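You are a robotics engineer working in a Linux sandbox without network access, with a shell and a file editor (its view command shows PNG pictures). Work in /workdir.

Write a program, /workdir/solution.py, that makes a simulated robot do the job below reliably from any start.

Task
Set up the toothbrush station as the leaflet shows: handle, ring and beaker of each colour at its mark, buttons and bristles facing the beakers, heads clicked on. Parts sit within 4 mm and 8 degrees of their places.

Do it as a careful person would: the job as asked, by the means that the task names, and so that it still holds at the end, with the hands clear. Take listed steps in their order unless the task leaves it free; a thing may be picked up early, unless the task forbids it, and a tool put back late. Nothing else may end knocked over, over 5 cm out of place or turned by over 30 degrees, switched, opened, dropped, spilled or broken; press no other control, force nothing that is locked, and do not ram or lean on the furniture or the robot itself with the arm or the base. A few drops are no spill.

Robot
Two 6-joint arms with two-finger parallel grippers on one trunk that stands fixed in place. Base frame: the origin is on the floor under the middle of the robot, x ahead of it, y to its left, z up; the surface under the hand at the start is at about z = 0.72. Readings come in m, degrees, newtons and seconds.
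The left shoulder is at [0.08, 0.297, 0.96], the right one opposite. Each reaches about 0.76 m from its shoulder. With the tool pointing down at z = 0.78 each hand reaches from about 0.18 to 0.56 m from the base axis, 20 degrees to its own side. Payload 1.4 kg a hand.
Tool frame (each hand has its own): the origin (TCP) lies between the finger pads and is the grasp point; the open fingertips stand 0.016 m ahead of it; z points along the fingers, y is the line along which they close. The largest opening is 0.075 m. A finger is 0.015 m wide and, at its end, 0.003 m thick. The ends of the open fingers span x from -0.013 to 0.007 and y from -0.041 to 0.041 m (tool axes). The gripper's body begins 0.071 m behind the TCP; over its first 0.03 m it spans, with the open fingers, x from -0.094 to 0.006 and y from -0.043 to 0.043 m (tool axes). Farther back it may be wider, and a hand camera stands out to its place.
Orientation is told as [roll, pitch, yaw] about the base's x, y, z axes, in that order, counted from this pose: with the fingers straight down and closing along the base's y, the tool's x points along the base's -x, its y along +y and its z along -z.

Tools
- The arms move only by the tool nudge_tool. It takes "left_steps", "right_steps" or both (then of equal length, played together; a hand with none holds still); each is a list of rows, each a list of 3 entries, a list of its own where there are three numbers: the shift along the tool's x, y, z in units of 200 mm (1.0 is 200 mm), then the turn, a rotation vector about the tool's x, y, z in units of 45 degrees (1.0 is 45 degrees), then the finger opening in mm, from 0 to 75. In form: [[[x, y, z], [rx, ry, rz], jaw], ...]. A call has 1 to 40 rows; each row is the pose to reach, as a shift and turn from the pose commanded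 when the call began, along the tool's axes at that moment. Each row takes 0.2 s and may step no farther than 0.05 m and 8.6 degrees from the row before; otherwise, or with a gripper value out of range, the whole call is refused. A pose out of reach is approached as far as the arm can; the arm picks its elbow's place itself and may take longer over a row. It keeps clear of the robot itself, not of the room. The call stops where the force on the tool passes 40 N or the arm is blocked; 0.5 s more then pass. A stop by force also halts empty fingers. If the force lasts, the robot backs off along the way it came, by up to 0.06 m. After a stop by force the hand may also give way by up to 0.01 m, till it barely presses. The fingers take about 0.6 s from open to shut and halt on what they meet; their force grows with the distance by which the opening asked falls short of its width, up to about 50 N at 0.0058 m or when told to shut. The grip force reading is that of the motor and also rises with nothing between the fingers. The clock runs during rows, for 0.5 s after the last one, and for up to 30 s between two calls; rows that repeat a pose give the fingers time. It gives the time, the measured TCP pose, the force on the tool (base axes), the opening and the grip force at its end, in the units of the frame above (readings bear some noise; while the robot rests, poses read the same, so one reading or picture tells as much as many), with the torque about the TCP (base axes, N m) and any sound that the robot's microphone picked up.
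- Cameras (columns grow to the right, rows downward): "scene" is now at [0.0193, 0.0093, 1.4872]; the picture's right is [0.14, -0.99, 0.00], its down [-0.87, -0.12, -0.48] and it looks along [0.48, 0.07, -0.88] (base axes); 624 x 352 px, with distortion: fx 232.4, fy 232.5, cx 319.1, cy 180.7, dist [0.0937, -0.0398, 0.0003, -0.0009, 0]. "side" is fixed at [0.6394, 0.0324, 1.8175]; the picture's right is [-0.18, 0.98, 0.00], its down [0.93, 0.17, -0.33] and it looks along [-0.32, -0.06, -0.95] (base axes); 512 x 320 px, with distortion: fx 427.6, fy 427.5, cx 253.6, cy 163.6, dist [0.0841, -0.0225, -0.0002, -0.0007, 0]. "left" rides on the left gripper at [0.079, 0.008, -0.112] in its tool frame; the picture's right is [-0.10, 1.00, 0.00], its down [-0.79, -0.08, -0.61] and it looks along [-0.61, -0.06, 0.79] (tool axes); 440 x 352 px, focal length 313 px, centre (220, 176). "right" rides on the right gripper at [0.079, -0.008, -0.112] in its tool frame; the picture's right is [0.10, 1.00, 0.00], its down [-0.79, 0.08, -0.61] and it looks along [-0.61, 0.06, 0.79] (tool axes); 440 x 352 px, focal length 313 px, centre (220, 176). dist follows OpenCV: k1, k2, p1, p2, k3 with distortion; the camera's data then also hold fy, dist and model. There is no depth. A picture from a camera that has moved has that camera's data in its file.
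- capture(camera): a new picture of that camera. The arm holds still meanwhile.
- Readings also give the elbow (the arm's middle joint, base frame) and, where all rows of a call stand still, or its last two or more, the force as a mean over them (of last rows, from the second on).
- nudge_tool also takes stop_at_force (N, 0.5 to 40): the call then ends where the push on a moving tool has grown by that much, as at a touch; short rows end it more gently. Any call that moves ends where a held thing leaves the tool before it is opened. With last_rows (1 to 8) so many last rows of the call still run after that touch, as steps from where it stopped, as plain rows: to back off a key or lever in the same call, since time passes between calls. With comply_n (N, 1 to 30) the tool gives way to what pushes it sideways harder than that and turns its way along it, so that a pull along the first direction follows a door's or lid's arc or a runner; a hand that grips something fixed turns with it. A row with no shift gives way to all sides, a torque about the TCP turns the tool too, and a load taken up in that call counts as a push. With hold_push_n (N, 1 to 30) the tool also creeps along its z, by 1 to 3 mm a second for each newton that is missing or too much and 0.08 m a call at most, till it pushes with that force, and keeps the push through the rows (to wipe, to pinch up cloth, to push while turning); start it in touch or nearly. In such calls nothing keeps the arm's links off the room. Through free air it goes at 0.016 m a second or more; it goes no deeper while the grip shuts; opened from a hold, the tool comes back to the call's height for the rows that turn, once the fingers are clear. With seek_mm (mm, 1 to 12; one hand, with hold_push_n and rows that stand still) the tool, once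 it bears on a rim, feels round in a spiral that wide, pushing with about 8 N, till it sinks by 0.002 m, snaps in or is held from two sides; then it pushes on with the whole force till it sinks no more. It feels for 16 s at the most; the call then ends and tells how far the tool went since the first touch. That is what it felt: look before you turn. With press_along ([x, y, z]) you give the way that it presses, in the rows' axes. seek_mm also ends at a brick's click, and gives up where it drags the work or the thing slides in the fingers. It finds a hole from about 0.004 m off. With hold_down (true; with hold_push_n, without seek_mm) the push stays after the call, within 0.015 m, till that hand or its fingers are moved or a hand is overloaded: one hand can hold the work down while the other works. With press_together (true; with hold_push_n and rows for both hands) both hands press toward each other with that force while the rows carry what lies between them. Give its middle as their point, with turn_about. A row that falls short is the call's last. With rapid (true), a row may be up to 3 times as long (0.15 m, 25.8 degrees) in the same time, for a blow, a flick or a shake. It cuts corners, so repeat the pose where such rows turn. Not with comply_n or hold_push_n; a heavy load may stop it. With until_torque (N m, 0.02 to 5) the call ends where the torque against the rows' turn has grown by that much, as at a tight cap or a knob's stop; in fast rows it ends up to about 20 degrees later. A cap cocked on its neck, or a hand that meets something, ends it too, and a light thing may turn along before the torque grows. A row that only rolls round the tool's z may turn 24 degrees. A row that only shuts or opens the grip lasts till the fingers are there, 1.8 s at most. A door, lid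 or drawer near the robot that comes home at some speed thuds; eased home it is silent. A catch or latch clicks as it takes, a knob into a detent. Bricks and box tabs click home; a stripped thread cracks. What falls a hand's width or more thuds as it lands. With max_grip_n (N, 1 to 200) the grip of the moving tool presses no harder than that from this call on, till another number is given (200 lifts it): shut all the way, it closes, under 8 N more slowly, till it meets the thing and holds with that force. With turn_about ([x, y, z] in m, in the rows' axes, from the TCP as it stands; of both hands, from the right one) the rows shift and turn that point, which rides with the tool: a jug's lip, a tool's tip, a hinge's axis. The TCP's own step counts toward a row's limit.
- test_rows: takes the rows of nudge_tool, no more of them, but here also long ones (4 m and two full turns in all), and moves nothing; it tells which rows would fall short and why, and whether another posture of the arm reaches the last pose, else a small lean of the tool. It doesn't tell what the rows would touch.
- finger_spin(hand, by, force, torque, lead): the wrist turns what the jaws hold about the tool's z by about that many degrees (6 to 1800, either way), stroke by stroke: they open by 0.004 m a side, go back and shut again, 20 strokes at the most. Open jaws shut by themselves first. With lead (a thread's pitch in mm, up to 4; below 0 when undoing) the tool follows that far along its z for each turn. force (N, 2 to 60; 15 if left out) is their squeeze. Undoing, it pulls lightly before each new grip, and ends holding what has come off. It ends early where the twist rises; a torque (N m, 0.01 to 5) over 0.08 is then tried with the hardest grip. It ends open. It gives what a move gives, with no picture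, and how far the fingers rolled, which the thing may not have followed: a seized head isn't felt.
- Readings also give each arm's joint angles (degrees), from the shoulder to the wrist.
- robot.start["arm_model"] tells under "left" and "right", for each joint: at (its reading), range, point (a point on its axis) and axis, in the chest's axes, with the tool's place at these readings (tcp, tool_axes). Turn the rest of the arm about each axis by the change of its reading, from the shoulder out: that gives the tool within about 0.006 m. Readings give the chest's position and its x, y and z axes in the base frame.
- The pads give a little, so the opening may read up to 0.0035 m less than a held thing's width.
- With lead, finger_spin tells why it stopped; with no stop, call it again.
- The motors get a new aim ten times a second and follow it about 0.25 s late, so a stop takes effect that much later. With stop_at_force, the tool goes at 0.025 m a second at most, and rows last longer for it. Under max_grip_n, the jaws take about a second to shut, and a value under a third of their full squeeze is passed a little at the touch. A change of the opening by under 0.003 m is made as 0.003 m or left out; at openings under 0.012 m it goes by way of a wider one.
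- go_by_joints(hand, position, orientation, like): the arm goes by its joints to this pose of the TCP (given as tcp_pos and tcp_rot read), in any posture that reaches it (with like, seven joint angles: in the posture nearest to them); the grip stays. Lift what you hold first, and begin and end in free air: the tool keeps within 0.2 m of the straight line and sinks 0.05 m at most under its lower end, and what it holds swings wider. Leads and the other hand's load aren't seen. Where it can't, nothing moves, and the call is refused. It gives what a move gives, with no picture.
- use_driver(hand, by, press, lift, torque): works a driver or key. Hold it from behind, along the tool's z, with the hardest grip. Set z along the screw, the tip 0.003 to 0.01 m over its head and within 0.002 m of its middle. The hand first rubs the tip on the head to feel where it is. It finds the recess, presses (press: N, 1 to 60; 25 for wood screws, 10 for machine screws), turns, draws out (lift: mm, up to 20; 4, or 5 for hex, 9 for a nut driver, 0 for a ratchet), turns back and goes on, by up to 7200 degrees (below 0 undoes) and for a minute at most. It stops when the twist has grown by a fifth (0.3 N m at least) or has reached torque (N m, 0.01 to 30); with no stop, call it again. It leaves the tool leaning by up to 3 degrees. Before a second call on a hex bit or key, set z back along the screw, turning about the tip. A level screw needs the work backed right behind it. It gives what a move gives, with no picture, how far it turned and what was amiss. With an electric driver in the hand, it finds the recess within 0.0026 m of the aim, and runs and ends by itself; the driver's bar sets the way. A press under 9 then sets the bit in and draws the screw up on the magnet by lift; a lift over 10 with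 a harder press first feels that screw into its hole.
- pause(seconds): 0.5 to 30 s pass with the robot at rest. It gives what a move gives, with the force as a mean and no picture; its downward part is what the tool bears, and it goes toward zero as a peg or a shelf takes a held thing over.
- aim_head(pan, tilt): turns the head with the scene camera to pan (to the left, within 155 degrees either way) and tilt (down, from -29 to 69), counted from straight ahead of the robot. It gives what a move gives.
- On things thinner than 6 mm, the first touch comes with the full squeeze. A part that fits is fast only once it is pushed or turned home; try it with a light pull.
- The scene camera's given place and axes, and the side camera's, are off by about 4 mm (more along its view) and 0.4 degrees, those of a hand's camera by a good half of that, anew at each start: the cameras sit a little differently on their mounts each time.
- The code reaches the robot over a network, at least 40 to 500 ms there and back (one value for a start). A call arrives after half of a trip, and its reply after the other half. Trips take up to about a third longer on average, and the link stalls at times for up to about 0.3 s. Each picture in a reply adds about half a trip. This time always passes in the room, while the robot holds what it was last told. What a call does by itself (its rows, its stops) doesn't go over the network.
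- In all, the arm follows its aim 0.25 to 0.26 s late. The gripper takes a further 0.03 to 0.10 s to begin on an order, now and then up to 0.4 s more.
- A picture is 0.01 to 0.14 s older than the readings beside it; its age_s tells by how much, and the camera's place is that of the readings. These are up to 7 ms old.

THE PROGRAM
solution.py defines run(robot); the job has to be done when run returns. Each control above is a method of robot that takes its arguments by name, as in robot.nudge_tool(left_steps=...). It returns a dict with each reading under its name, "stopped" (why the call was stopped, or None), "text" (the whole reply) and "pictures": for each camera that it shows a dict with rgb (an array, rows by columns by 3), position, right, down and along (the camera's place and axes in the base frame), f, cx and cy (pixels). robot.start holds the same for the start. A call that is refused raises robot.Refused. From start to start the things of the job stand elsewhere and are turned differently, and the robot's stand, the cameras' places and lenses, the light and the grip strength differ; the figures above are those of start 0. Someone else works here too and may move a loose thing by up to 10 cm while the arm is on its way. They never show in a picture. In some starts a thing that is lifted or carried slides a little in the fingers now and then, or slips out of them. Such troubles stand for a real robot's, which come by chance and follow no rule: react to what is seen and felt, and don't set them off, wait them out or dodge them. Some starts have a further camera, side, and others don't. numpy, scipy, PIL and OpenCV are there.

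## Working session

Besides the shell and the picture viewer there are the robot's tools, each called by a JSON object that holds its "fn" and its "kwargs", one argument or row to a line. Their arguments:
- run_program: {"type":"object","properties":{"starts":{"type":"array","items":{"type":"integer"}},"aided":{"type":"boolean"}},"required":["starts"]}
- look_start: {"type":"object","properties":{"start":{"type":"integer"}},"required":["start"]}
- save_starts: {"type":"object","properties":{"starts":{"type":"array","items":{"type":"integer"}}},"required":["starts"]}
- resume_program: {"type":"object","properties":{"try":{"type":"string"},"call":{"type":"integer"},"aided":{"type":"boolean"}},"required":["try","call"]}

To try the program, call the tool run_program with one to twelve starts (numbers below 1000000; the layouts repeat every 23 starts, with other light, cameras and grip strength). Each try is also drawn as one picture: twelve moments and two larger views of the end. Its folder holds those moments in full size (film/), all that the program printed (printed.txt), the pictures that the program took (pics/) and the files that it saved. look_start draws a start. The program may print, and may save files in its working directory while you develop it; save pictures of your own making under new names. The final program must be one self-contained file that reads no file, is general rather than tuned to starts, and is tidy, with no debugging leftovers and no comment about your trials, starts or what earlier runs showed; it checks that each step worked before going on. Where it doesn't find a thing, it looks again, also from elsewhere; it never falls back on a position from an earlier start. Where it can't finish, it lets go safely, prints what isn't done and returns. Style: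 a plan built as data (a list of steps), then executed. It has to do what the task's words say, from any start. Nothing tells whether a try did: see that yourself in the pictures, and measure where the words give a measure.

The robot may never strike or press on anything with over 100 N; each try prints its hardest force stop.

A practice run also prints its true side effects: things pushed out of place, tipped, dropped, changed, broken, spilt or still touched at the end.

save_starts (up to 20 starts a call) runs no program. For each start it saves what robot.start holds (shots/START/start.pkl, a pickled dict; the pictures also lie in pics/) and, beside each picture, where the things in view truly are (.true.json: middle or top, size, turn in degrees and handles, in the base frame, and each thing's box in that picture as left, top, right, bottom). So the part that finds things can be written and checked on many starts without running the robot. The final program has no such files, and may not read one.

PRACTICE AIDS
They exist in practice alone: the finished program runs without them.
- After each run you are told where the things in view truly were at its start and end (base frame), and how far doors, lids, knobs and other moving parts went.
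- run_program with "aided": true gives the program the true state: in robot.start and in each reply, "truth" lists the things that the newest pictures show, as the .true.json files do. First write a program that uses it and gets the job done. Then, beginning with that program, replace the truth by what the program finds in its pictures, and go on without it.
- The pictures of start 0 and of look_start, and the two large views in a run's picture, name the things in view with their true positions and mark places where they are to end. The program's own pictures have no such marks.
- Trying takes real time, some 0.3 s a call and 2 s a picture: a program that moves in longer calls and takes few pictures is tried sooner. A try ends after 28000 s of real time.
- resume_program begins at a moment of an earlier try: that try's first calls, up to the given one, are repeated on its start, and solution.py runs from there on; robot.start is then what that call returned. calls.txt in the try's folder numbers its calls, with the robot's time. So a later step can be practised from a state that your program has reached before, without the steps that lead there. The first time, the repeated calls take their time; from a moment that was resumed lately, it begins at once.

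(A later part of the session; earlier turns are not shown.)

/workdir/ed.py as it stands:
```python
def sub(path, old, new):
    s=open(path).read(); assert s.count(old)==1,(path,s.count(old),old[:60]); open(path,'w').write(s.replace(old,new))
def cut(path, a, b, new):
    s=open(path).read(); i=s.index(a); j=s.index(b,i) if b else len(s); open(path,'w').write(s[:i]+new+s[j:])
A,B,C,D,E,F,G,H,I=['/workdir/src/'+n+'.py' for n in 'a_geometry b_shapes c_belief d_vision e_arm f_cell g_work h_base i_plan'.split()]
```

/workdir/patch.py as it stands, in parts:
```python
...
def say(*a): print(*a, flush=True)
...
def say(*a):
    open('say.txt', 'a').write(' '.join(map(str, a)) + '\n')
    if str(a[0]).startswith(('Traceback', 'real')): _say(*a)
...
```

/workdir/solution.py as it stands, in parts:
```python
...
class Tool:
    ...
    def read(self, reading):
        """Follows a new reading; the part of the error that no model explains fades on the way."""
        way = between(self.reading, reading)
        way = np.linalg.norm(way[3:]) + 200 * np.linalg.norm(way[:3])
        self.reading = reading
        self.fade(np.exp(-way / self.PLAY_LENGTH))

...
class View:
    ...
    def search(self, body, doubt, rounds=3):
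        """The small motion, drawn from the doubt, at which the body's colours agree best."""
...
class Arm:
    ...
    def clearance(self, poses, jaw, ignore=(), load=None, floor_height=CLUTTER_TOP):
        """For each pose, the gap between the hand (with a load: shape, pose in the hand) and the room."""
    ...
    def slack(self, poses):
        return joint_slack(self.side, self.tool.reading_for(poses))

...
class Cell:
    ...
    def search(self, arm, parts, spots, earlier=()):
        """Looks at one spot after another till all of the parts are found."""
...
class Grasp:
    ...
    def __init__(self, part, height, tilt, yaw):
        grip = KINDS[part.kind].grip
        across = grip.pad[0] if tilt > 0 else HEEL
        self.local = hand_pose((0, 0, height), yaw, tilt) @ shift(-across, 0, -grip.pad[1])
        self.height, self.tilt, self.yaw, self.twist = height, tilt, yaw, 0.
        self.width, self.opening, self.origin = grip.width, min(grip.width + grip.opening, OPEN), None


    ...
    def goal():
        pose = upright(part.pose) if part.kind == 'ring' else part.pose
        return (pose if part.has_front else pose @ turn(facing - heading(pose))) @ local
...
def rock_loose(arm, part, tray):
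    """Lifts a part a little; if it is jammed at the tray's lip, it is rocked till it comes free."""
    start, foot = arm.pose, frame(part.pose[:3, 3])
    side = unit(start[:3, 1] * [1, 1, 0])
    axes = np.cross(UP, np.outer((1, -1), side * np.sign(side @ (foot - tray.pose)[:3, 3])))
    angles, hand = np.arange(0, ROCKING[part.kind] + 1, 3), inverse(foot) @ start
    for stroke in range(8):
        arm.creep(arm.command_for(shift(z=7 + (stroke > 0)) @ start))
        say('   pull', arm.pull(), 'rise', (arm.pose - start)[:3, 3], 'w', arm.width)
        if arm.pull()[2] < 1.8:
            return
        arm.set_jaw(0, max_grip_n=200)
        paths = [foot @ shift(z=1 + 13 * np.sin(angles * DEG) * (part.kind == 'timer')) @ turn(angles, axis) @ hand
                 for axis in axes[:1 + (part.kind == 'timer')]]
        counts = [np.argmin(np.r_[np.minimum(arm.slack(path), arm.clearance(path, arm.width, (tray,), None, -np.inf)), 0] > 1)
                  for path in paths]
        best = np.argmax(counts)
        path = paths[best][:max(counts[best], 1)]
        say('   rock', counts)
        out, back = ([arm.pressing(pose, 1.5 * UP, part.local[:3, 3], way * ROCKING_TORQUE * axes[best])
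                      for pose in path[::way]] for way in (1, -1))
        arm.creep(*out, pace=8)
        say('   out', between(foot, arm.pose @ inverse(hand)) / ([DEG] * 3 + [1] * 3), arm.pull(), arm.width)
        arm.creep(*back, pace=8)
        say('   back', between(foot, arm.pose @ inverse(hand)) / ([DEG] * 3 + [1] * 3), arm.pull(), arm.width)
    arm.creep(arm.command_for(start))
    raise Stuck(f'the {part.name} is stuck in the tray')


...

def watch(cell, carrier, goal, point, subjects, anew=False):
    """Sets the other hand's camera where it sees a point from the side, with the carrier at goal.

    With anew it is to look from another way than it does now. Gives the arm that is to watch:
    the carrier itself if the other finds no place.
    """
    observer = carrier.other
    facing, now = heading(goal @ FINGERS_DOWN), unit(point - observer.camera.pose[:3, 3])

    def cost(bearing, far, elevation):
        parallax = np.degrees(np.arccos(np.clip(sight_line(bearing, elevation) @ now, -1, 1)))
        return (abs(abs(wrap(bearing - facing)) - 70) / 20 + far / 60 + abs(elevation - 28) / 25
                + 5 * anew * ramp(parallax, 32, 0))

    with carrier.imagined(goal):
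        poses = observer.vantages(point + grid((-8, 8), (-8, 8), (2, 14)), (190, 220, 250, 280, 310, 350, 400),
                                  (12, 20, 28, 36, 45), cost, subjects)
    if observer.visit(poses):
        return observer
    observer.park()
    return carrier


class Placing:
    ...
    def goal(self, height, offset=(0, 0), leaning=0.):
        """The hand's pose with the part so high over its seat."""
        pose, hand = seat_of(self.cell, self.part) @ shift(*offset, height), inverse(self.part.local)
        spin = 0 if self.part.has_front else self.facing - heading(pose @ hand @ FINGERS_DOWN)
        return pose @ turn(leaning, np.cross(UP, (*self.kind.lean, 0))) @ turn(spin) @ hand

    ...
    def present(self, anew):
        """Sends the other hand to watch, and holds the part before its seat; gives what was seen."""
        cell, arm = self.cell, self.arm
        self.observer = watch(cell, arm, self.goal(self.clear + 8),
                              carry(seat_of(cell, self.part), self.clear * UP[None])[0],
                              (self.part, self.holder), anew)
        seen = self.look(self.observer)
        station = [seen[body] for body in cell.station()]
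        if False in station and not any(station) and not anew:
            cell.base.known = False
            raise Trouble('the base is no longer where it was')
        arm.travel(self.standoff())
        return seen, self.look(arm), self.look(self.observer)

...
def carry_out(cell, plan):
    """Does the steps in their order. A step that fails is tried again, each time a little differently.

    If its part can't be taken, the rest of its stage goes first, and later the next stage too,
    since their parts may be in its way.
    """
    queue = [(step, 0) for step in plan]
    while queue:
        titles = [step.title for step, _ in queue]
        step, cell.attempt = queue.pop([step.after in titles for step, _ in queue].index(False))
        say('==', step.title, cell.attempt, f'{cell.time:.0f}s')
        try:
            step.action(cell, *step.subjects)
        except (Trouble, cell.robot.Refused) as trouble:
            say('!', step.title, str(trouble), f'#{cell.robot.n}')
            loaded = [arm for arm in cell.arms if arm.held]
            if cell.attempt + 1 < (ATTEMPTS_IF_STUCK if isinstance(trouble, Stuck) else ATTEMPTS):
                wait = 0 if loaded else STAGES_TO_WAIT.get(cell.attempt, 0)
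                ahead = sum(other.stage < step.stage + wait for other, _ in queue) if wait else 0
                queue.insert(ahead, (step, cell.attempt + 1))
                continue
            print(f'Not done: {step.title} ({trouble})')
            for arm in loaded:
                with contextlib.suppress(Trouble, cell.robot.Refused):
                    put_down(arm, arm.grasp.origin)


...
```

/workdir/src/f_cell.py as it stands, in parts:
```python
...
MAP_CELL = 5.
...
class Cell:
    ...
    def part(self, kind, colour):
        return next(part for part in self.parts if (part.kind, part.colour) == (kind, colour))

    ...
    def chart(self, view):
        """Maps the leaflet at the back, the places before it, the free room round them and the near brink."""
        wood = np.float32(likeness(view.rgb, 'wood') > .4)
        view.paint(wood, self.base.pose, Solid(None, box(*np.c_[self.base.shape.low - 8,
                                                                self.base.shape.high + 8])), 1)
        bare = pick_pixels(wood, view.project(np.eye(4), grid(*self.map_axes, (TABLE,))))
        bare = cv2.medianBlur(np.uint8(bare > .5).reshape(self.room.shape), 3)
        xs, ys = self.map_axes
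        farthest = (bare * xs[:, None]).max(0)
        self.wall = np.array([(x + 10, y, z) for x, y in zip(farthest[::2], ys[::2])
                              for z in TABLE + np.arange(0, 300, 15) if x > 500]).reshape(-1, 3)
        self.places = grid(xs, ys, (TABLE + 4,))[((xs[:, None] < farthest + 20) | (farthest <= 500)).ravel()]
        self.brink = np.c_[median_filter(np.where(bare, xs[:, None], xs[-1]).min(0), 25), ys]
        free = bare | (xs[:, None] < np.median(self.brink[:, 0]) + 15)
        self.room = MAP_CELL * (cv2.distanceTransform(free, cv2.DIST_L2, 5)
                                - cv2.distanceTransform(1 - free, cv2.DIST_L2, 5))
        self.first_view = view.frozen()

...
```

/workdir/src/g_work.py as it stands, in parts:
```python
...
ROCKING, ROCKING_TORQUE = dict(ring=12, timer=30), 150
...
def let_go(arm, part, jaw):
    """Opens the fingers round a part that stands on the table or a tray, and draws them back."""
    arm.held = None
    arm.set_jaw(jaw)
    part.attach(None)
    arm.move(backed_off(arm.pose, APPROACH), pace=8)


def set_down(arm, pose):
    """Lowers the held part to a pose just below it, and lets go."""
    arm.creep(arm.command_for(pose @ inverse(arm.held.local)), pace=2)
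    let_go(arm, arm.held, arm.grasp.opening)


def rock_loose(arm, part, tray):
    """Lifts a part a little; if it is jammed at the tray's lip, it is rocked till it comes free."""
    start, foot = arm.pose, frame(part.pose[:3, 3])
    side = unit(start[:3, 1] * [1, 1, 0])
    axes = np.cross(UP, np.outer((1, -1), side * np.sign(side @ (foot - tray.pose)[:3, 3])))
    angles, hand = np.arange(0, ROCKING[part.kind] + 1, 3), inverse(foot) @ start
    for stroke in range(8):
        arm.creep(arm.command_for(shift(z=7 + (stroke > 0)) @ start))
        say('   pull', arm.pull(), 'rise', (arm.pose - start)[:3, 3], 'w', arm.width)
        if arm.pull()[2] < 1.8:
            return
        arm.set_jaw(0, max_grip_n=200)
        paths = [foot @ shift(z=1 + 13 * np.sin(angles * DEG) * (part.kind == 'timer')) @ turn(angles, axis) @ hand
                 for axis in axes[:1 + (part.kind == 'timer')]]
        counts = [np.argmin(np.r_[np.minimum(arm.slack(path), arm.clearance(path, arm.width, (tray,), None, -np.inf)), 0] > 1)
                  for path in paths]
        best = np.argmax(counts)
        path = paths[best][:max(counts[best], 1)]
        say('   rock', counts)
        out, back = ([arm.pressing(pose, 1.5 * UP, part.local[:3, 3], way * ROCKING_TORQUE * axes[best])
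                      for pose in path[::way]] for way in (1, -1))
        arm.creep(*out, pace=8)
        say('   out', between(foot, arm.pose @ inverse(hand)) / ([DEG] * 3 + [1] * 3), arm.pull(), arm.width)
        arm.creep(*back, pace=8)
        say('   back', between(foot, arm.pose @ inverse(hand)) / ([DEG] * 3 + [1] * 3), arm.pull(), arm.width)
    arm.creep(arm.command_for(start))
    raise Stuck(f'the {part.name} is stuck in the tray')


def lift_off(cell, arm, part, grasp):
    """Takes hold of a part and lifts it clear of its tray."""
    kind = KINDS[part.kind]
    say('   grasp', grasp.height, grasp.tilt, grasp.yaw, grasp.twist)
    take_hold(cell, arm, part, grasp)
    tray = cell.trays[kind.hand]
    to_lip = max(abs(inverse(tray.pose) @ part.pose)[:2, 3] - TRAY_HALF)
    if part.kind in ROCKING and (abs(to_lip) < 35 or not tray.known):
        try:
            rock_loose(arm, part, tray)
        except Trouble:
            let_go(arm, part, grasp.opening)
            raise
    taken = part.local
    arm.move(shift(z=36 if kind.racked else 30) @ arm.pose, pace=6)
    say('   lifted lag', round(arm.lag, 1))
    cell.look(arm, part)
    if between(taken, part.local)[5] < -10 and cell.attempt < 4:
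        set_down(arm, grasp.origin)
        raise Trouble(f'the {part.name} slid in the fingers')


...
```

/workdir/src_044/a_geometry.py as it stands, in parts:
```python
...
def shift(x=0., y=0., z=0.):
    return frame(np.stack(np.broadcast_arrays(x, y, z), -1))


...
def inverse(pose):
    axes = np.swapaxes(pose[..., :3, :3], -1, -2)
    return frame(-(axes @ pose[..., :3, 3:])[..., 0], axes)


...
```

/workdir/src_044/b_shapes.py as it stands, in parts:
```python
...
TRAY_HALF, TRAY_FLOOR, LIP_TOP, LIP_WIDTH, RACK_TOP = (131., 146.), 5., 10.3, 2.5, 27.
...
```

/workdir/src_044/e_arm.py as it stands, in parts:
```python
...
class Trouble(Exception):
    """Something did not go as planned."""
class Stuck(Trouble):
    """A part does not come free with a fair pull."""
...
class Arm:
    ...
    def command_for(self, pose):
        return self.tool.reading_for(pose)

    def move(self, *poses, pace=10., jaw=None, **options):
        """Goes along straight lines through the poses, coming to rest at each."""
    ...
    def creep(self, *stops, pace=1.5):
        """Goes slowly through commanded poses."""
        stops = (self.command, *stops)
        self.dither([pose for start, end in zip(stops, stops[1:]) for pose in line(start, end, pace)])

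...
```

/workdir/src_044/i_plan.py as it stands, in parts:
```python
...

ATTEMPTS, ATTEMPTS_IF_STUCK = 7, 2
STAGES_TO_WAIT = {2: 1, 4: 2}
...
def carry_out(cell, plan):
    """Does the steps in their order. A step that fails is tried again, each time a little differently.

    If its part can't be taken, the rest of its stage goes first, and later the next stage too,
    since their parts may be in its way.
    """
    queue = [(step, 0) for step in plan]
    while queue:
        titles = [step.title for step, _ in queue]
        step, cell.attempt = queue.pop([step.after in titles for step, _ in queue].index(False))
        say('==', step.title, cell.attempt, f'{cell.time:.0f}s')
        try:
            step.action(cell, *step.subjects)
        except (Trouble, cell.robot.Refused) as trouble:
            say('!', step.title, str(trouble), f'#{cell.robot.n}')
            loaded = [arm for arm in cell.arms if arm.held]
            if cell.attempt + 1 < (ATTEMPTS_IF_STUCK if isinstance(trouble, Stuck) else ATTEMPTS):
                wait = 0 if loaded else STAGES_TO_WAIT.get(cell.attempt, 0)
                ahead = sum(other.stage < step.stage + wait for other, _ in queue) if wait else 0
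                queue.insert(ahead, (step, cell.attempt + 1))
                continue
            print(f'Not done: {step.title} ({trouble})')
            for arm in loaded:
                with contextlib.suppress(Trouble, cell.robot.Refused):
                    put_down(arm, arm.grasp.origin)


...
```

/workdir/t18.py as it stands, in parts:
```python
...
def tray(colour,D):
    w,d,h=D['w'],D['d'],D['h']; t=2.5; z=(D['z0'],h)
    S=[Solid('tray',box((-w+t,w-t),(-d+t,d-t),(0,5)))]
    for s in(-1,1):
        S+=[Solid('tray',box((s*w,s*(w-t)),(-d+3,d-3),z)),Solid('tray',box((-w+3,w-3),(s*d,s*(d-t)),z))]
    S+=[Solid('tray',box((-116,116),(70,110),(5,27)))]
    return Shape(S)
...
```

```bash
cd /workdir && rm -rf src_047 && cp -r src src_047 && python3 - <<'EOF'
from ed import *
sub(G, """    to_lip = max(abs(inverse(tray.pose) @ part.pose)[:2, 3] - TRAY_HALF)
    if part.kind in ROCKING and (abs(to_lip) < 35 or not tray.known):
        try:
            rock_loose(arm, part, tray)
        except Trouble:
            let_go(arm, part, grasp.opening)
            raise
    taken = part.local
    arm.move(shift(z=36 if kind.racked else 30) @ arm.pose, pace=6)
    say('   lifted lag', round(arm.lag, 1))
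""", """    at_lip = not tray.known or abs(max(abs(inverse(tray.pose) @ part.pose)[:2, 3] - TRAY_HALF)) < 35
    if at_lip and part.kind in ROCKING:
        try:
            rock_loose(arm, part, tray)
        except Trouble as trouble:
            let_go(arm, part, grasp.opening)
            raise Stuck(f'the {part.name} is stuck in the tray') from trouble
    taken = part.local
    arm.move(shift(z=36 if kind.racked else 30) @ arm.pose, pace=6)
    say('   lifted lag', round(arm.lag, 1))
    if at_lip and part.kind == 'ring' and arm.lag > 6:
        set_down(arm, grasp.origin)
        raise Stuck(f'the tray comes up with the {part.name}')
""")
sub(G, """    arm.creep(arm.command_for(start))
    raise Stuck(f'the {part.name} is stuck in the tray')
""", """    arm.creep(arm.command_for(start))
    raise Trouble(f'the {part.name} does not come free')
""")
sub(I, "ATTEMPTS, ATTEMPTS_IF_STUCK = 7, 2", "ATTEMPTS, ATTEMPTS_AFTER_FAILURE, ATTEMPTS_IF_STUCK = 7, 2, 3")
sub(I, """    since their parts may be in its way.
    \"\"\"
    queue = [(step, 0) for step in plan]
""", """    since their parts may be in its way. Once a step has been given up, the others get fewer attempts.
    \"\"\"
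    queue, attempts, jams = [(step, 0) for step in plan], ATTEMPTS, collections.Counter()
""")
sub(I, """            if cell.attempt + 1 < (ATTEMPTS_IF_STUCK if isinstance(trouble, Stuck) else ATTEMPTS):
""", """            jams[step.title] += isinstance(trouble, Stuck)
            if cell.attempt + 1 < attempts and jams[step.title] < ATTEMPTS_IF_STUCK:
""")
sub(I, """            print(f'Not done: {step.title} ({trouble})')
""", """            print(f'Not done: {step.title} ({trouble})')
            attempts = ATTEMPTS_AFTER_FAILURE
""")
sub(F, """        self.room = MAP_CELL * (cv2.distanceTransform(free, cv2.DIST_L2, 5)
                                - cv2.distanceTransform(1 - free, cv2.DIST_L2, 5))
""", """        self.room = MAP_CELL * np.clip(cv2.distanceTransform(free, cv2.DIST_L2, 5)
                                       - cv2.distanceTransform(1 - free, cv2.DIST_L2, 5), -len(ys), len(ys))
""")
EOF
cat src/a_geometry.py | head -60; grep -n "say(" src/*.py | grep -v "^[^:]*:[0-9]*: *say(" ; grep -n "\.time\b" src/*.py
```

```text
"""Sets up the toothbrush station with two soft arms.

The arms' readings are several degrees and millimetres off, so the program keeps one Kalman
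filter over the arms' errors and the poses of all parts, and feeds it with the outlines that the
two hand cameras see. One hand carries a part while the other watches it from the side.

Lengths are in mm. Poses are 4 x 4 matrices. A small motion is a rotation vector (radians)
followed by a shift. A part's frame has its origin at its foot, z up and -y to its front.
"""
import collections
import contextlib
import copy
import itertools

import cv2
import numpy as np
from scipy.ndimage import median_filter
from scipy.spatial import ConvexHull
from scipy.spatial.distance import cdist
from scipy.spatial.transform import Rotation

TABLE = 720.
DEG = np.pi / 180
UP = np.array([0., 0., 1.])


# ---------------------------------------------------------------------------- geometry

def unit(vectors):
    return vectors / (np.linalg.norm(vectors, axis=-1, keepdims=True) + 1e-12)


def dot(a, b):
    return (a * b).sum(-1)


def wrap(degrees):
    return (degrees + 180) % 360 - 180


def ramp(value, low, high):
    return np.clip((value - low) / (high - low), 0, 1)


def grid(*ranges):
    """All combinations of the given values, one in each row."""
    return np.stack(np.meshgrid(*ranges, indexing='ij'), -1).reshape(-1, len(ranges)).astype(float)


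def frame(position=(0, 0, 0), axes=np.eye(3)):
    position, axes = np.asarray(position, float), np.asarray(axes, float)
    pose = np.zeros(np.broadcast_shapes(position.shape[:-1], axes.shape[:-2]) + (4, 4))
    pose[..., :3, :3], pose[..., :3, 3], pose[..., 3, 3] = axes, position, 1
    return pose


def shift(x=0., y=0., z=0.):
    return frame(np.stack(np.broadcast_arrays(x, y, z), -1))


src/f_cell.py:64:        self.time = 0
src/f_cell.py:102:        self.time = reply['time_s']
src/i_plan.py:127:        say('==', step.title, cell.attempt, f'{cell.time:.0f}s')
```

```bash
cd /workdir && cat src/c_belief.py src/d_vision.py | sed -n 1,330p | cut -c1-130 | grep -n '"""\|#' | cut -c1-150 | head -80; for s in 508 512 515 524; do grep -B3 -A3 '^!' runs/047_start$s/say.txt | grep -v vantage | cut -c1-170 | head -24; echo; done
```

```text
1:# ---------------------------------------------------------------------------- estimation
4:    """The covariance of a small motion whose deviations are given in other axes."""
10:    """An error-state Kalman filter over the arms' errors and the poses of all bodies."""
24:        """Takes in a measurement of sensitivity @ error, given in information form."""
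35:    """A rigid body whose pose is estimated relative to a parent (None is the room)."""
52:        """How the filter's errors move this body, as twists in the room's axes."""
58:        """How the filter's errors move this body relative to another, in its own axes."""
67:        """Allows for an unknown motion with this covariance."""
71:        """Lets the body move with another parent from now on."""
79:        """Forgets what was known about the body."""
85:        """Takes in that the body is at pose; axes with an infinite deviation stay free."""
91:    """Where a hand truly is: its reading, bent by joint offsets, sag and the stand's error."""
117:        """The reading at which the hand truly is at pose."""
136:        """Follows a new reading; the part of the error that no model explains fades on the way."""
153:    """A body that sits at an exactly known pose on its parent."""
163:# ---------------------------------------------------------------------------- vision
165:# hue and its tolerance, the range of saturation, and the range of brightness as a share of white
181:    """From 0 to 1, how much white-balanced pixels look like a colour.
184:    """
209:    """The first piece that each ray meets, its body and its distance; poses maps the bodies."""
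227:    """One picture, with the camera body that took it and the bodies that may show in it."""
246:        """This view for use after its camera has moved on."""
263:        """What each pixel shows, with one body taken to be at the given pose."""
268:        """Points on the pieces' silhouettes, the outward normals there, and their pieces."""
286:        """Which points of white pieces lie deep between the own fingers, where they look black."""
293:        """The part of the contour that should show in this picture."""
316:        """Per outline point: the best colour step, how sure it is, and if the background blends in.
319:        """
 #242 v77 L: base n201 0.90 x2 d1.6; left tray n211 0.99 x1 d0.7
   grasp 3 28 180.04432492709478 -90.0
 #244 v78 L: left tray n152 0.98 x2 d1.3; green ring MISS n34 0.00 x0/n34 0.00 x0 d0.0
! set in the green ring the green ring is no longer where it was #244
== set in the green ring 1 592s
 #247 v79 L: 

 #219 v66 L: base n213 0.82 x1 d0.4; left tray n213 0.99 x0 d0.4
   grasp 3 20 90.0505524161206 0.0
 #222 v67 L: base n247 0.82 x1 d0.7; left tray MISS n182 0.55 x14/n182 0.57 x6 d2.2; pink ring MISS n36 0.00 x0/n36 0.00 x0 d0.0
! set in the pink ring the pink ring is no longer where it was #222
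== set in the pink ring 1 503s
 #224 v68 L: base n195 0.85 x1 d1.4
--
 #291 v88 L: left tray n211 0.57 x1/n214 0.82 x3 d7.6; green ring n26 1.00 x2 d1.2
   felt 0.9 lag 5.4
 #297 v89 L: green ring n31 0.97 x1 d0.5
! set in the green ring there is too little room at the green ring #299
== set in the green ring 1 662s
 #301 v90 L: base n212 0.79 x0 d0.3; left tray n230 0.60 x4/n228 0.99 x2 d7.7

 #722 v211 R: right tray n211 0.99 x1 d0.5
   grasp 58 40 89.87147088943475 20.0
 #724 v212 R: yellow beaker MISS n134 0.20 x10/n133 0.20 x18 d23.8
! set in the yellow beaker the yellow beaker is no longer where it was #724
== set in the yellow beaker 1 1755s
 #727 v213 R: base n113 0.96 x1 d1.3

 #193 v61 L: left tray n153 0.99 x9 d3.4; blue ring n35 1.00 x5 d2.2
   felt 3.2 lag 7.7
 #199 v62 L: left tray n137 0.99 x6 d2.1; blue ring n42 0.07 x0/n42 1.00 x1 d3.6
! set in the blue ring there is too little room at the blue ring #201
== set in the blue ring 1 507s
 #203 v63 L: base n164 0.85 x1 d1.2; left tray n220 0.98 x7 d1.9
--
 #211 v65 L: left tray n108 0.95 x0 d0.2; blue ring n43 1.00 x1 d0.4
   drawn [  0.4 -12.4   0.1] [-0.4  1.3  1.2]
 #220 v66 L: base n172 0.85 x1 d0.8; left tray n136 1.00 x1 d0.7; blue ring n35 1.00 x0 d3.5
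! set in the blue ring there is no clear grasp of the blue ring #220
== set in the blue ring 2 556s
 #222 v67 L: base n156 0.92 x2 d2.0; left tray n230 0.97 x3 d1.0
--
 #230 v69 L: left tray n110 0.98 x0 d0.4; blue ring n42 0.98 x34/n42 0.93 x0 d3.1
   drawn [ 1.1 14.6 -0.2] [ 0.7 -1.3 -0.2]
 #240 v70 L: base n168 0.82 x1 d1.1; left tray n138 1.00 x1 d0.4; blue ring n34 1.00 x1 d6.4
! set in the blue ring there is no clear grasp of the blue ring #240
== set in the pink ring 0 615s
 #242 v71 L: base n193 0.87 x1 d1.1; left tray n208 0.99 x6 d1.8
--
 #409 v112 L: left tray n110 0.99 x0 d0.2; blue ring n44 1.00 x2 d0.7
   drawn [  1.9 -13.9   0.3] [-0.1 -0.4  1.1]
 #419 v113 L: base n186 0.86 x1 d1.0; left tray n140 1.00 x1 d0.7; blue ring n35 0.94 x0 d3.5
```

```bash
cd /workdir && for r in 047_start524 042_start432 041_start340 041_start363 041_start386 041_start317; do echo "#### $r"; awk '/^==/{p=($0 ~ /blue ring/)} p' runs/$r/say.txt | grep -E '^(==|!|   draw|   grasp|   regrasp|   miss|    found|   left)' | cut -c1-130 | head -34; done; awk '/^==/{p=($0 ~ /green ring/)} p' runs/047_start512/say.txt | grep -E '^(==|!|   draw|   grasp|   regrasp|   miss|    found|   left)' | cut -c1-130
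```

```text
#### 047_start524
== set in the blue ring 0 423s
   draw out -89.97218973948034 22.0 14.0 [-13.5  -3.6   0. ]
   drawn [-14.9  -3.1   0.2] [ 0.6  0.9 -0.2]
   grasp 3 -18 439.9721412532648 -280.0
! set in the blue ring there is too little room at the blue ring #201
== set in the blue ring 1 507s
   draw out -89.97303337098015 22.0 14.0 [  3.6 -13.5   0. ]
   drawn [  0.4 -12.4   0.1] [-0.4  1.3  1.2]
! set in the blue ring there is no clear grasp of the blue ring #220
== set in the blue ring 2 556s
   draw out -89.97155812304358 22.0 14.0 [ 0. 14.  0.]
   drawn [ 1.1 14.6 -0.2] [ 0.7 -1.3 -0.2]
! set in the blue ring there is no clear grasp of the blue ring #240
== set in the blue ring 3 1001s
   draw out -89.97163521281027 22.0 14.0 [  3.6 -13.5   0. ]
   drawn [  1.9 -13.9   0.3] [-0.1 -0.4  1.1]
! set in the blue ring there is no clear grasp of the blue ring #419
== set in the blue ring 4 1061s
   draw out -89.97141494062778 22.0 14.0 [  3.6 -13.5   0. ]
   drawn [  1.5 -12.4   0.5] [0.1 0.4 0.5]
   grasp 3 -18 369.9706414914666 -210.0
   miss [ 0.1  0.5 -1.2] width 17.5 18.2
   left [ 0.  -0.7 -1.7] rot [ -0.4   0.1 149.6]
#### 042_start432
== set in the blue ring 0 428s
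   draw out -91.10967130382437 22.0 14.0 [-14.   0.   0.]
   drawn [-13.2   0.2  -0. ] [ 0.4 -0.2 -0.1]
   grasp 3 -18 362.9387998175514 -199.99999999999997
   miss [ 0.  -0.5 -0.5] width 16.9 18.2
   left [-0.3  0.2  0.5] rot [ -0.5   0.1 160. ]
#### 041_start340
== set in the blue ring 0 391s
   grasp 3 -18 93.88287410507289 70.0
   miss [ 1.3 -0.3 -4.1] width 16.8 18.2
! set in the blue ring the blue ring slipped out of the fingers #201
== set in the blue ring 1 458s
! set in the blue ring the blue ring is not to be seen #227
== set in the blue ring 2 505s
! set in the blue ring the blue ring is not to be seen #253
== set in the blue ring 3 881s
    found blue ring [676.3 -13.5 723.6] -88 err [239.3 -50.5  -6.4]
! set in the blue ring there is no clear way to the blue ring #414
== set in the blue ring 4 897s
    found blue ring [681.7 -20.1 724.1] -90 err [244.7 -57.1  -5.9]
! set in the blue ring there is no clear way to the blue ring #416
== set in the blue ring 5 901s
! set in the blue ring there is no clear way to the blue ring #418
== set in the blue ring 6 904s
    found blue ring [684.2 -14.9 723.9] -89 err [247.2 -51.9  -6.1]
! set in the blue ring there is no clear way to the blue ring #420
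#### 041_start363
== set in the blue ring 0 390s
   draw out -88.08422546000881 22.0 14.0 [-14.   0.   0.]
   drawn [-14.5   0.2  -0.2] [ 0.2  0.2 -0.3]
   grasp 3 -18 92.29158439757305 70.0
! set in the blue ring there is too little room at the blue ring #211
== set in the blue ring 1 465s
   grasp 3 -18 359.65898095726243 -200.00000000000003
! set in the blue ring the left hand fell short of its goal #214
== set in the blue ring 2 473s
    found blue ring [209.2 268.5 723.7] -92 err [-3.8  0.5  3.7]
   grasp 3 -18 92.2371234792574 70.0
   miss [-0.1  0.2 -0.3] width 16.8 18.2
   left [-0.3  0.3  0.4] rot [-0.6 -0.3 70.1]
#### 041_start386
== set in the blue ring 0 401s
   grasp 3 -18 92.38673310752488 70.00000000000001
   miss [ 0.8 -0.1 -5.2] width 29.9 18.2
! set in the blue ring the fingers missed the blue ring #198
== set in the blue ring 1 437s
    found blue ring [219.4 267.5 723.7] -92 err [-4.6 -0.5  3.7]
   grasp 3 -18 91.85487819833745 70.0
   miss [ 0.8 -0.1 -4.3] width 16.6 18.2
   left [-0.9  0.2  1.7] rot [-0.1 -0.4 69.7]
#### 041_start317
== set in the blue ring 0 413s
   grasp 3 -18 87.8310310149689 70.00000000000001
   miss [ 0.6 -0.3 -5.2] width 30.0 18.2
! set in the blue ring the fingers missed the blue ring #194
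== set in the blue ring 1 451s
    found blue ring [219.7 268.1 723.5] -87 err [-4.3  0.1  3.5]
   grasp 3 -18 87.21205626135698 69.99999999999999
! set in the blue ring there is too little room at the blue ring #209
== set in the blue ring 2 487s
   draw out -89.49370074459668 22.0 14.0 [-14.   0.   0.]
   drawn [-13.3   0.    0.2] [ 0.2  0.3 -0.4]
   grasp 3 -6 390.8828692116462 -230.0
   miss [ 0.6  0.1 -1.5] width 17.8 18.2
   left [0.1 0.4 0.8] rot [ -0.4   0.1 130.2]
== set in the green ring 0 588s
   draw out 90.08322717400688 32.0 0.0 [  7.  -12.1   0. ]
   drawn [  5.3 -11.5   0.4] [-1.   0.9  1. ]
   grasp 3 20 399.9166790833601 10.0
! set in the green ring there is too little room at the green ring #299
== set in the green ring 1 662s
   grasp 3 36 129.91648049268053 -39.999999999999986
   miss [-1.7 -2.2  0.6] width 17.0 18.2
   left [-0.4  0.7 -0.5] rot [  0.1   0.1 -40.4]
```

```bash
cd /workdir && cat > final.py <<'EOF'
import glob, re, ast, collections
parts = [open(f).read().strip('\n') for f in sorted(glob.glob('src/[a-z]_*.py'))]
lines = [l for l in ('\n\n\n'.join(parts) + '\n').split('\n') if not re.match(r'\s*(say\(|self\.time = )', l)]
text = '\n'.join(lines)
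open('solution.py', 'w').write(text)
tree = ast.parse(text)
loads = collections.Counter(n.id for n in ast.walk(tree) if isinstance(n, ast.Name) and isinstance(n.ctx, ast.Load))
attrs = collections.Counter(n.attr for n in ast.walk(tree) if isinstance(n, ast.Attribute) and isinstance(n.ctx, ast.Load))
print(len(lines), 'lines; longest', max(map(len, lines)), '; over 120:', [i + 1 for i, l in enumerate(lines) if len(l) > 120])
for node in tree.body:
    names = [node.name] if isinstance(node, (ast.FunctionDef, ast.ClassDef)) else [n.id for t in getattr(node, 'targets', []) for n in ast.walk(t) if isinstance(n, ast.Name)]
    names += [(a.asname or a.name) for a in getattr(node, 'names', [])]
    for name in names:
        if not loads[name] and name != 'run': print('unused', name)
for node in ast.walk(tree):
    if isinstance(node, ast.ClassDef):
        for f in node.body:
            if isinstance(f, ast.FunctionDef) and not f.name.startswith('__') and not attrs[f.name]: print('unused method', node.name, f.name)
    if isinstance(node, ast.FunctionDef):
        used = {n.id for n in ast.walk(node) if isinstance(n, ast.Name) and isinstance(n.ctx, ast.Load)}
        for name in {n.id for n in ast.walk(node) if isinstance(n, ast.Name) and isinstance(n.ctx, ast.Store)} | {a.arg for a in node.args.args}:
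            if name not in used and name not in ('_', 'self'): print('unused local', node.name, name)
for a in {n.attr for n in ast.walk(tree) if isinstance(n, ast.Attribute) and isinstance(n.ctx, ast.Store)}:
    if not attrs[a]: print('unused attribute', a)
import builtins
stores = {n.id for n in ast.walk(tree) if isinstance(n, ast.Name) and isinstance(n.ctx, ast.Store)} | {n.arg for n in ast.walk(tree) if isinstance(n, ast.arg)} | {n.name for n in ast.walk(tree) if isinstance(n, (ast.FunctionDef, ast.ClassDef, ast.ExceptHandler))} | {(a.asname or a.name) for n in tree.body for a in getattr(n, 'names', [])}
print('undefined', [n for n in loads if n not in stores and not hasattr(builtins, n)])
print('suspicious', [l.strip()[:100] for l in lines if re.search(r'\bsay\b|truth|open\(|pickle|debug|trial|TODO|\bstart \d|layout|\n\n\n\n', l)])
print('blank runs', len(re.findall(r'\n\n\n\n', text)))
EOF
python3 final.py; python3 -c "import solution"
```

```text
2316 lines; longest 126 ; over 120: [1744]
unused local watch cell
unused attribute tilt
unused attribute height
unused attribute force
unused attribute __doc__
undefined []
suspicious []
blank runs 0
```

```bash
cd /workdir && sed -n 1744p solution.py; python3 - <<'EOF'
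from ed import *
sub(G, "def watch(cell, carrier, goal,", "def watch(carrier, goal,")
sub(G, "self.observer = watch(cell, arm, self.goal(self.clear + 8),", "self.observer = watch(arm, self.goal(self.clear + 8),")
sub(G, "        self.height, self.tilt, self.yaw, self.twist = height, tilt, yaw, 0.\n", "        self.height, self.tilt = height, tilt\n        self.yaw, self.twist = yaw, 0.\n")
sub(G, """        counts = [np.argmin(np.r_[np.minimum(arm.slack(path), arm.clearance(path, arm.width, (tray,), None, -np.inf)), 0] > 1)
                  for path in paths]
""", """        margins = [np.minimum(arm.slack(path), arm.clearance(path, arm.width, (tray,), floor_height=-np.inf))
                   for path in paths]
        counts = [np.argmin(np.r_[margin, 0] > 1) for margin in margins]
""")
sub('final.py', r"(say\(|self\.time = )", r"(say\(|self\.time = |self\.force = |self\.height, self\.tilt = )")
EOF
python3 final.py; python3 -c "import solution"; sed -n 60,172p src/a_geometry.py; cat src/c_belief.py | sed -n 88,162p
```

```text
        counts = [np.argmin(np.r_[np.minimum(arm.slack(path), arm.clearance(path, arm.width, (tray,), None, -np.inf)), 0] > 1)
2316 lines; longest 119 ; over 120: []
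unused attribute __doc__
undefined []
suspicious []
blank runs 0

def rotation(vectors):
    vectors = np.asarray(vectors, float)
    matrices = Rotation.from_rotvec(vectors.reshape(-1, 3)).as_matrix()
    return matrices.reshape(vectors.shape[:-1] + (3, 3))


def turn(degrees, axis=UP):
    return frame(axes=rotation(np.asarray(degrees, float)[..., None] * DEG * np.asarray(axis)))


def motion(small):
    return frame(small[..., 3:], rotation(small[..., :3]))


def inverse(pose):
    axes = np.swapaxes(pose[..., :3, :3], -1, -2)
    return frame(-(axes @ pose[..., :3, 3:])[..., 0], axes)


def between(start, end):
    """The small motion, in the axes of start, that leads to end."""
    pose = inverse(start) @ end
    return np.r_[Rotation.from_matrix(pose[:3, :3]).as_rotvec(), pose[:3, 3]]


def carry(pose, points):
    return points @ np.swapaxes(pose[..., :3, :3], -1, -2) + pose[..., None, :3, 3]


def adjoint(pose):
    """Turns a small motion in the axes of pose into a twist in the outer axes."""
    axes = pose[:3, :3]
    return np.block([[axes, np.zeros((3, 3))], [np.cross(pose[:3, 3], axes.T).T, axes]])


def heading(pose):
    return np.degrees(np.arctan2(pose[..., 1, 0], pose[..., 0, 0]))


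def lean(pose):
    return np.degrees(np.arccos(np.clip(pose[..., 2, 2], -1, 1)))


def upright(pose):
    return frame(pose[:3, 3]) @ turn(heading(pose))


def sigmas(tilt, yaw, flat, height):
    """Standard deviations of a small motion, from degrees and mm."""
    return np.array([tilt * DEG, tilt * DEG, yaw * DEG, flat, flat, height])


# ---------------------------------------------------------------------------- arm kinematics

FINGERS_DOWN = frame(axes=np.diag([-1., 1., -1.]))
SHOULDER = np.array([60., 300., 960.])
SHOULDER_OFFSET, UPPER_ARM, FOREARM, WRIST_LINK, ELBOW_ZERO = 20., 264., 252.2, 74.2, 13.77
WRIST_IN_TOOL = np.array([[-43.8, 0., -166.2]])
JOINT_RANGES = np.array([[-148, 148], [-88, 118], [ELBOW_ZERO + 10, 175], [-88, 88], [15, 165],
                         [-118, 118]])


def hand_pose(position, yaw, tilt):
    """The tool with its fingers tilted from straight down toward the direction yaw."""
    return frame(position) @ turn(yaw) @ turn(tilt, (0, -1, 0)) @ FINGERS_DOWN


def solve_arm(side, tool):
    """Joint angles, points on the joints' axes and those axes; side is 1 left and -1 right."""
    root = SHOULDER * [1, side, 1]
    wrist = carry(tool, WRIST_IN_TOOL)[..., 0, :]
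    out = unit((wrist - root) * [1, 1, 0])
    across = np.cross(UP, out)
    fingers, back = tool[..., :3, 2], -tool[..., :3, 0]
    aside = dot(fingers, across)
    link = unit(fingers - aside[..., None] * across)
    shoulder, knuckle = root + SHOULDER_OFFSET * out, wrist - WRIST_LINK * link
    far, high = dot(knuckle - shoulder, out), (knuckle - shoulder)[..., 2]
    cosine = (far ** 2 + high ** 2 - UPPER_ARM ** 2 - FOREARM ** 2) / (2 * UPPER_ARM * FOREARM)
    bend = np.arccos(np.clip(cosine, -1, 1)) - np.maximum(cosine - 1, 0) * 2
    pitch = np.arctan2(far, high) - np.arctan2(FOREARM * np.sin(bend),
                                               UPPER_ARM + FOREARM * np.cos(bend))
    total = np.arctan2(dot(link, out), link[..., 2]) % (2 * np.pi)
    hinge = np.cross(link, across)
    roll = np.arctan2(dot(np.cross(back, hinge), fingers), dot(hinge, back))
    elbow = shoulder + UPPER_ARM * (np.sin(pitch)[..., None] * out + np.cos(pitch)[..., None] * UP)
    angles = np.degrees(np.stack([-side * np.arctan2(out[..., 1], out[..., 0]), pitch, bend,
                                  total - pitch - bend, side * np.arcsin(aside), side * roll], -1))
    angles += [0, 0, ELBOW_ZERO, -ELBOW_ZERO, 90, 0]
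    points = np.stack(np.broadcast_arrays(root, shoulder, elbow, knuckle, wrist, wrist), -2)
    axes = np.stack(np.broadcast_arrays(-side * UP, across, across, across, side * hinge,
                                        -side * fingers), -2)
    return angles, points, axes


def joint_slack(side, tool):
    """Degrees left to the nearest joint limit; below zero the pose is out of reach."""
    angles = solve_arm(side, tool)[0]
    return np.minimum(angles - JOINT_RANGES[:, 0], JOINT_RANGES[:, 1] - angles).min(-1)


def gravity_torques(tool, points, axes):
    """Rough torques (N m) of the arm's own weight about its joints."""
    centres = [points[..., 1:3, :].mean(-2), points[..., 2:4, :].mean(-2), points[..., 4, :],
               carry(tool, np.array([[-40., 0., -90.]]))[..., 0, :]]
    torques = np.zeros(points.shape[:-1])
    for first_beyond, centre, mass in zip((2, 3, 4, 6), centres, (.9, 1., .5, .7)):
        moment = dot(np.cross(centre[..., None, :] - points, -9.8e-3 * mass * UP), axes)
        torques[..., :first_beyond] += moment[..., :first_beyond]
    return torques




class Tool:
    """Where a hand truly is: its reading, bent by joint offsets, sag and the stand's error."""

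    OFFSETS, SAG, STAND, PLAY = slice(0, 6), slice(6, 12), slice(12, 18), slice(18, 24)
    PLAY_SIZE = np.array([.15 * DEG] * 3 + [.7] * 3)
    PLAY_LENGTH = 90.

    def __init__(self, belief, side, reading):
        self.belief, self.side, self.reading, self.parent = belief, side, reading, None
        self.errors = np.zeros(24)
        self.slot = belief.claim(self, np.r_[np.array([1.2, 1.2, 1.2, 2.5, 2.5, 2.5]) * DEG,
                                             np.array([0, .1, .2, 1.2, 1.5, .5]) * DEG,
                                             [1.2 * DEG] * 3, [6.] * 3, self.PLAY_SIZE])
        self.stand = frame(SHOULDER * [1, side, 1])
        self.pose = self.true_pose(reading)

    def true_pose(self, reading):
        _, points, axes = solve_arm(self.side, reading)
        torques = gravity_torques(reading, points, axes)
        bends = self.errors[self.OFFSETS] + self.errors[self.SAG] * torques
        joints = frame(points, rotation(axes * bends[..., None])) @ frame(-points)
        pose = reading @ motion(self.errors[self.PLAY])
        for joint in reversed(range(6)):
            pose = joints[..., joint, :, :] @ pose
        return self.stand @ motion(self.errors[self.STAND]) @ inverse(self.stand) @ pose

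    def reading_for(self, pose):
        """The reading at which the hand truly is at pose."""
        reading = pose
        for _ in range(4):
            reading = reading @ inverse(self.true_pose(reading)) @ pose
        return reading

    def correct(self, change):
        self.errors = self.errors + change
        self.pose = self.true_pose(self.reading)

    def sensitivity(self):
        _, points, axes = solve_arm(self.side, self.reading)
        joints = np.c_[axes, np.cross(points, axes)].T
        twists = np.zeros((6, len(self.belief.error)))
        twists[:, self.slot] = np.c_[joints, joints * gravity_torques(self.reading, points, axes),
                                     adjoint(self.stand), adjoint(self.pose)]
        return twists

    def read(self, reading):
        """Follows a new reading; the part of the error that no model explains fades on the way."""
        way = between(self.reading, reading)
        way = np.linalg.norm(way[3:]) + 200 * np.linalg.norm(way[:3])
        self.reading = reading
        self.fade(np.exp(-way / self.PLAY_LENGTH))

    def fade(self, kept, size=1.):
        play = slice(self.slot.start + self.PLAY.start, self.slot.stop)
        covariance = self.belief.covariance
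        covariance[play] *= kept
        covariance[:, play] *= kept
        covariance[play, play] += np.diag((1 - kept ** 2) * (size * self.PLAY_SIZE) ** 2)
        self.errors[self.PLAY] *= kept
        self.pose = self.true_pose(self.reading)


class Fixture(Body):
    """A body that sits at an exactly known pose on its parent."""

    def __init__(self, belief, parent, local, shape=None, name=''):
        self.belief, self.parent, self.local, self.shape, self.name = (belief, parent, local,
                                                                       shape, name)

    def sensitivity(self):
        return self.parent.sensitivity() if self.parent else np.zeros((6, len(self.belief.error)))
```

```bash
cd /workdir && python3 - <<'EOF'
from ed import *
sub(I, "        except (Trouble, cell.robot.Refused) as trouble:", "        except failures as trouble:")
sub(I, "                with contextlib.suppress(Trouble, cell.robot.Refused):", "                with contextlib.suppress(*failures):")
sub(I, "    queue, attempts, jams = [", "    failures = Trouble, cell.robot.Refused, np.linalg.LinAlgError\n    queue, attempts, jams = [")
EOF
python3 final.py; python3 -c "import solution"; tail -45 solution.py; cp solution.py final_v1.py
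```

```text
2317 lines; longest 119 ; over 120: []
unused attribute __doc__
undefined []
suspicious []
blank runs 0
        arm.park()


def make_plan(cell):
    """The leaflet's steps: base, handles, rings, heads, dispensers and timer, beakers."""
    plan = [Step(0, 'find the base', find_base, (), None),
            Step(0, 'find the parts', find_parts, (), 'find the base'),
            Step(1, 'turn the base to the front', set_up_base, (), 'find the parts')]
    for part in cell.parts:
        after = f'set in the {part.colour} {BELOW[part.kind]}' if part.kind in BELOW else plan[2].title
        plan.append(Step(STAGES[part.kind], f'set in the {part.name}', install, (part,), after))
    return plan + [Step(np.inf, 'clear the hands', clear_hands, (), None)]


def carry_out(cell, plan):
    """Does the steps in their order. A step that fails is tried again, each time a little differently.

    If its part can't be taken, the rest of its stage goes first, and later the next stage too,
    since their parts may be in its way. Once a step has been given up, the others get fewer attempts.
    """
    failures = Trouble, cell.robot.Refused, np.linalg.LinAlgError
    queue, attempts, jams = [(step, 0) for step in plan], ATTEMPTS, collections.Counter()
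    while queue:
        titles = [step.title for step, _ in queue]
        step, cell.attempt = queue.pop([step.after in titles for step, _ in queue].index(False))
        try:
            step.action(cell, *step.subjects)
        except failures as trouble:
            loaded = [arm for arm in cell.arms if arm.held]
            jams[step.title] += isinstance(trouble, Stuck)
            if cell.attempt + 1 < attempts and jams[step.title] < ATTEMPTS_IF_STUCK:
                wait = 0 if loaded else STAGES_TO_WAIT.get(cell.attempt, 0)
                ahead = sum(other.stage < step.stage + wait for other, _ in queue) if wait else 0
                queue.insert(ahead, (step, cell.attempt + 1))
                continue
            print(f'Not done: {step.title} ({trouble})')
            attempts = ATTEMPTS_AFTER_FAILURE
            for arm in loaded:
                with contextlib.suppress(*failures):
                    put_down(arm, arm.grasp.origin)


def run(robot):
    cell = Cell(robot)
    carry_out(cell, make_plan(cell))
```

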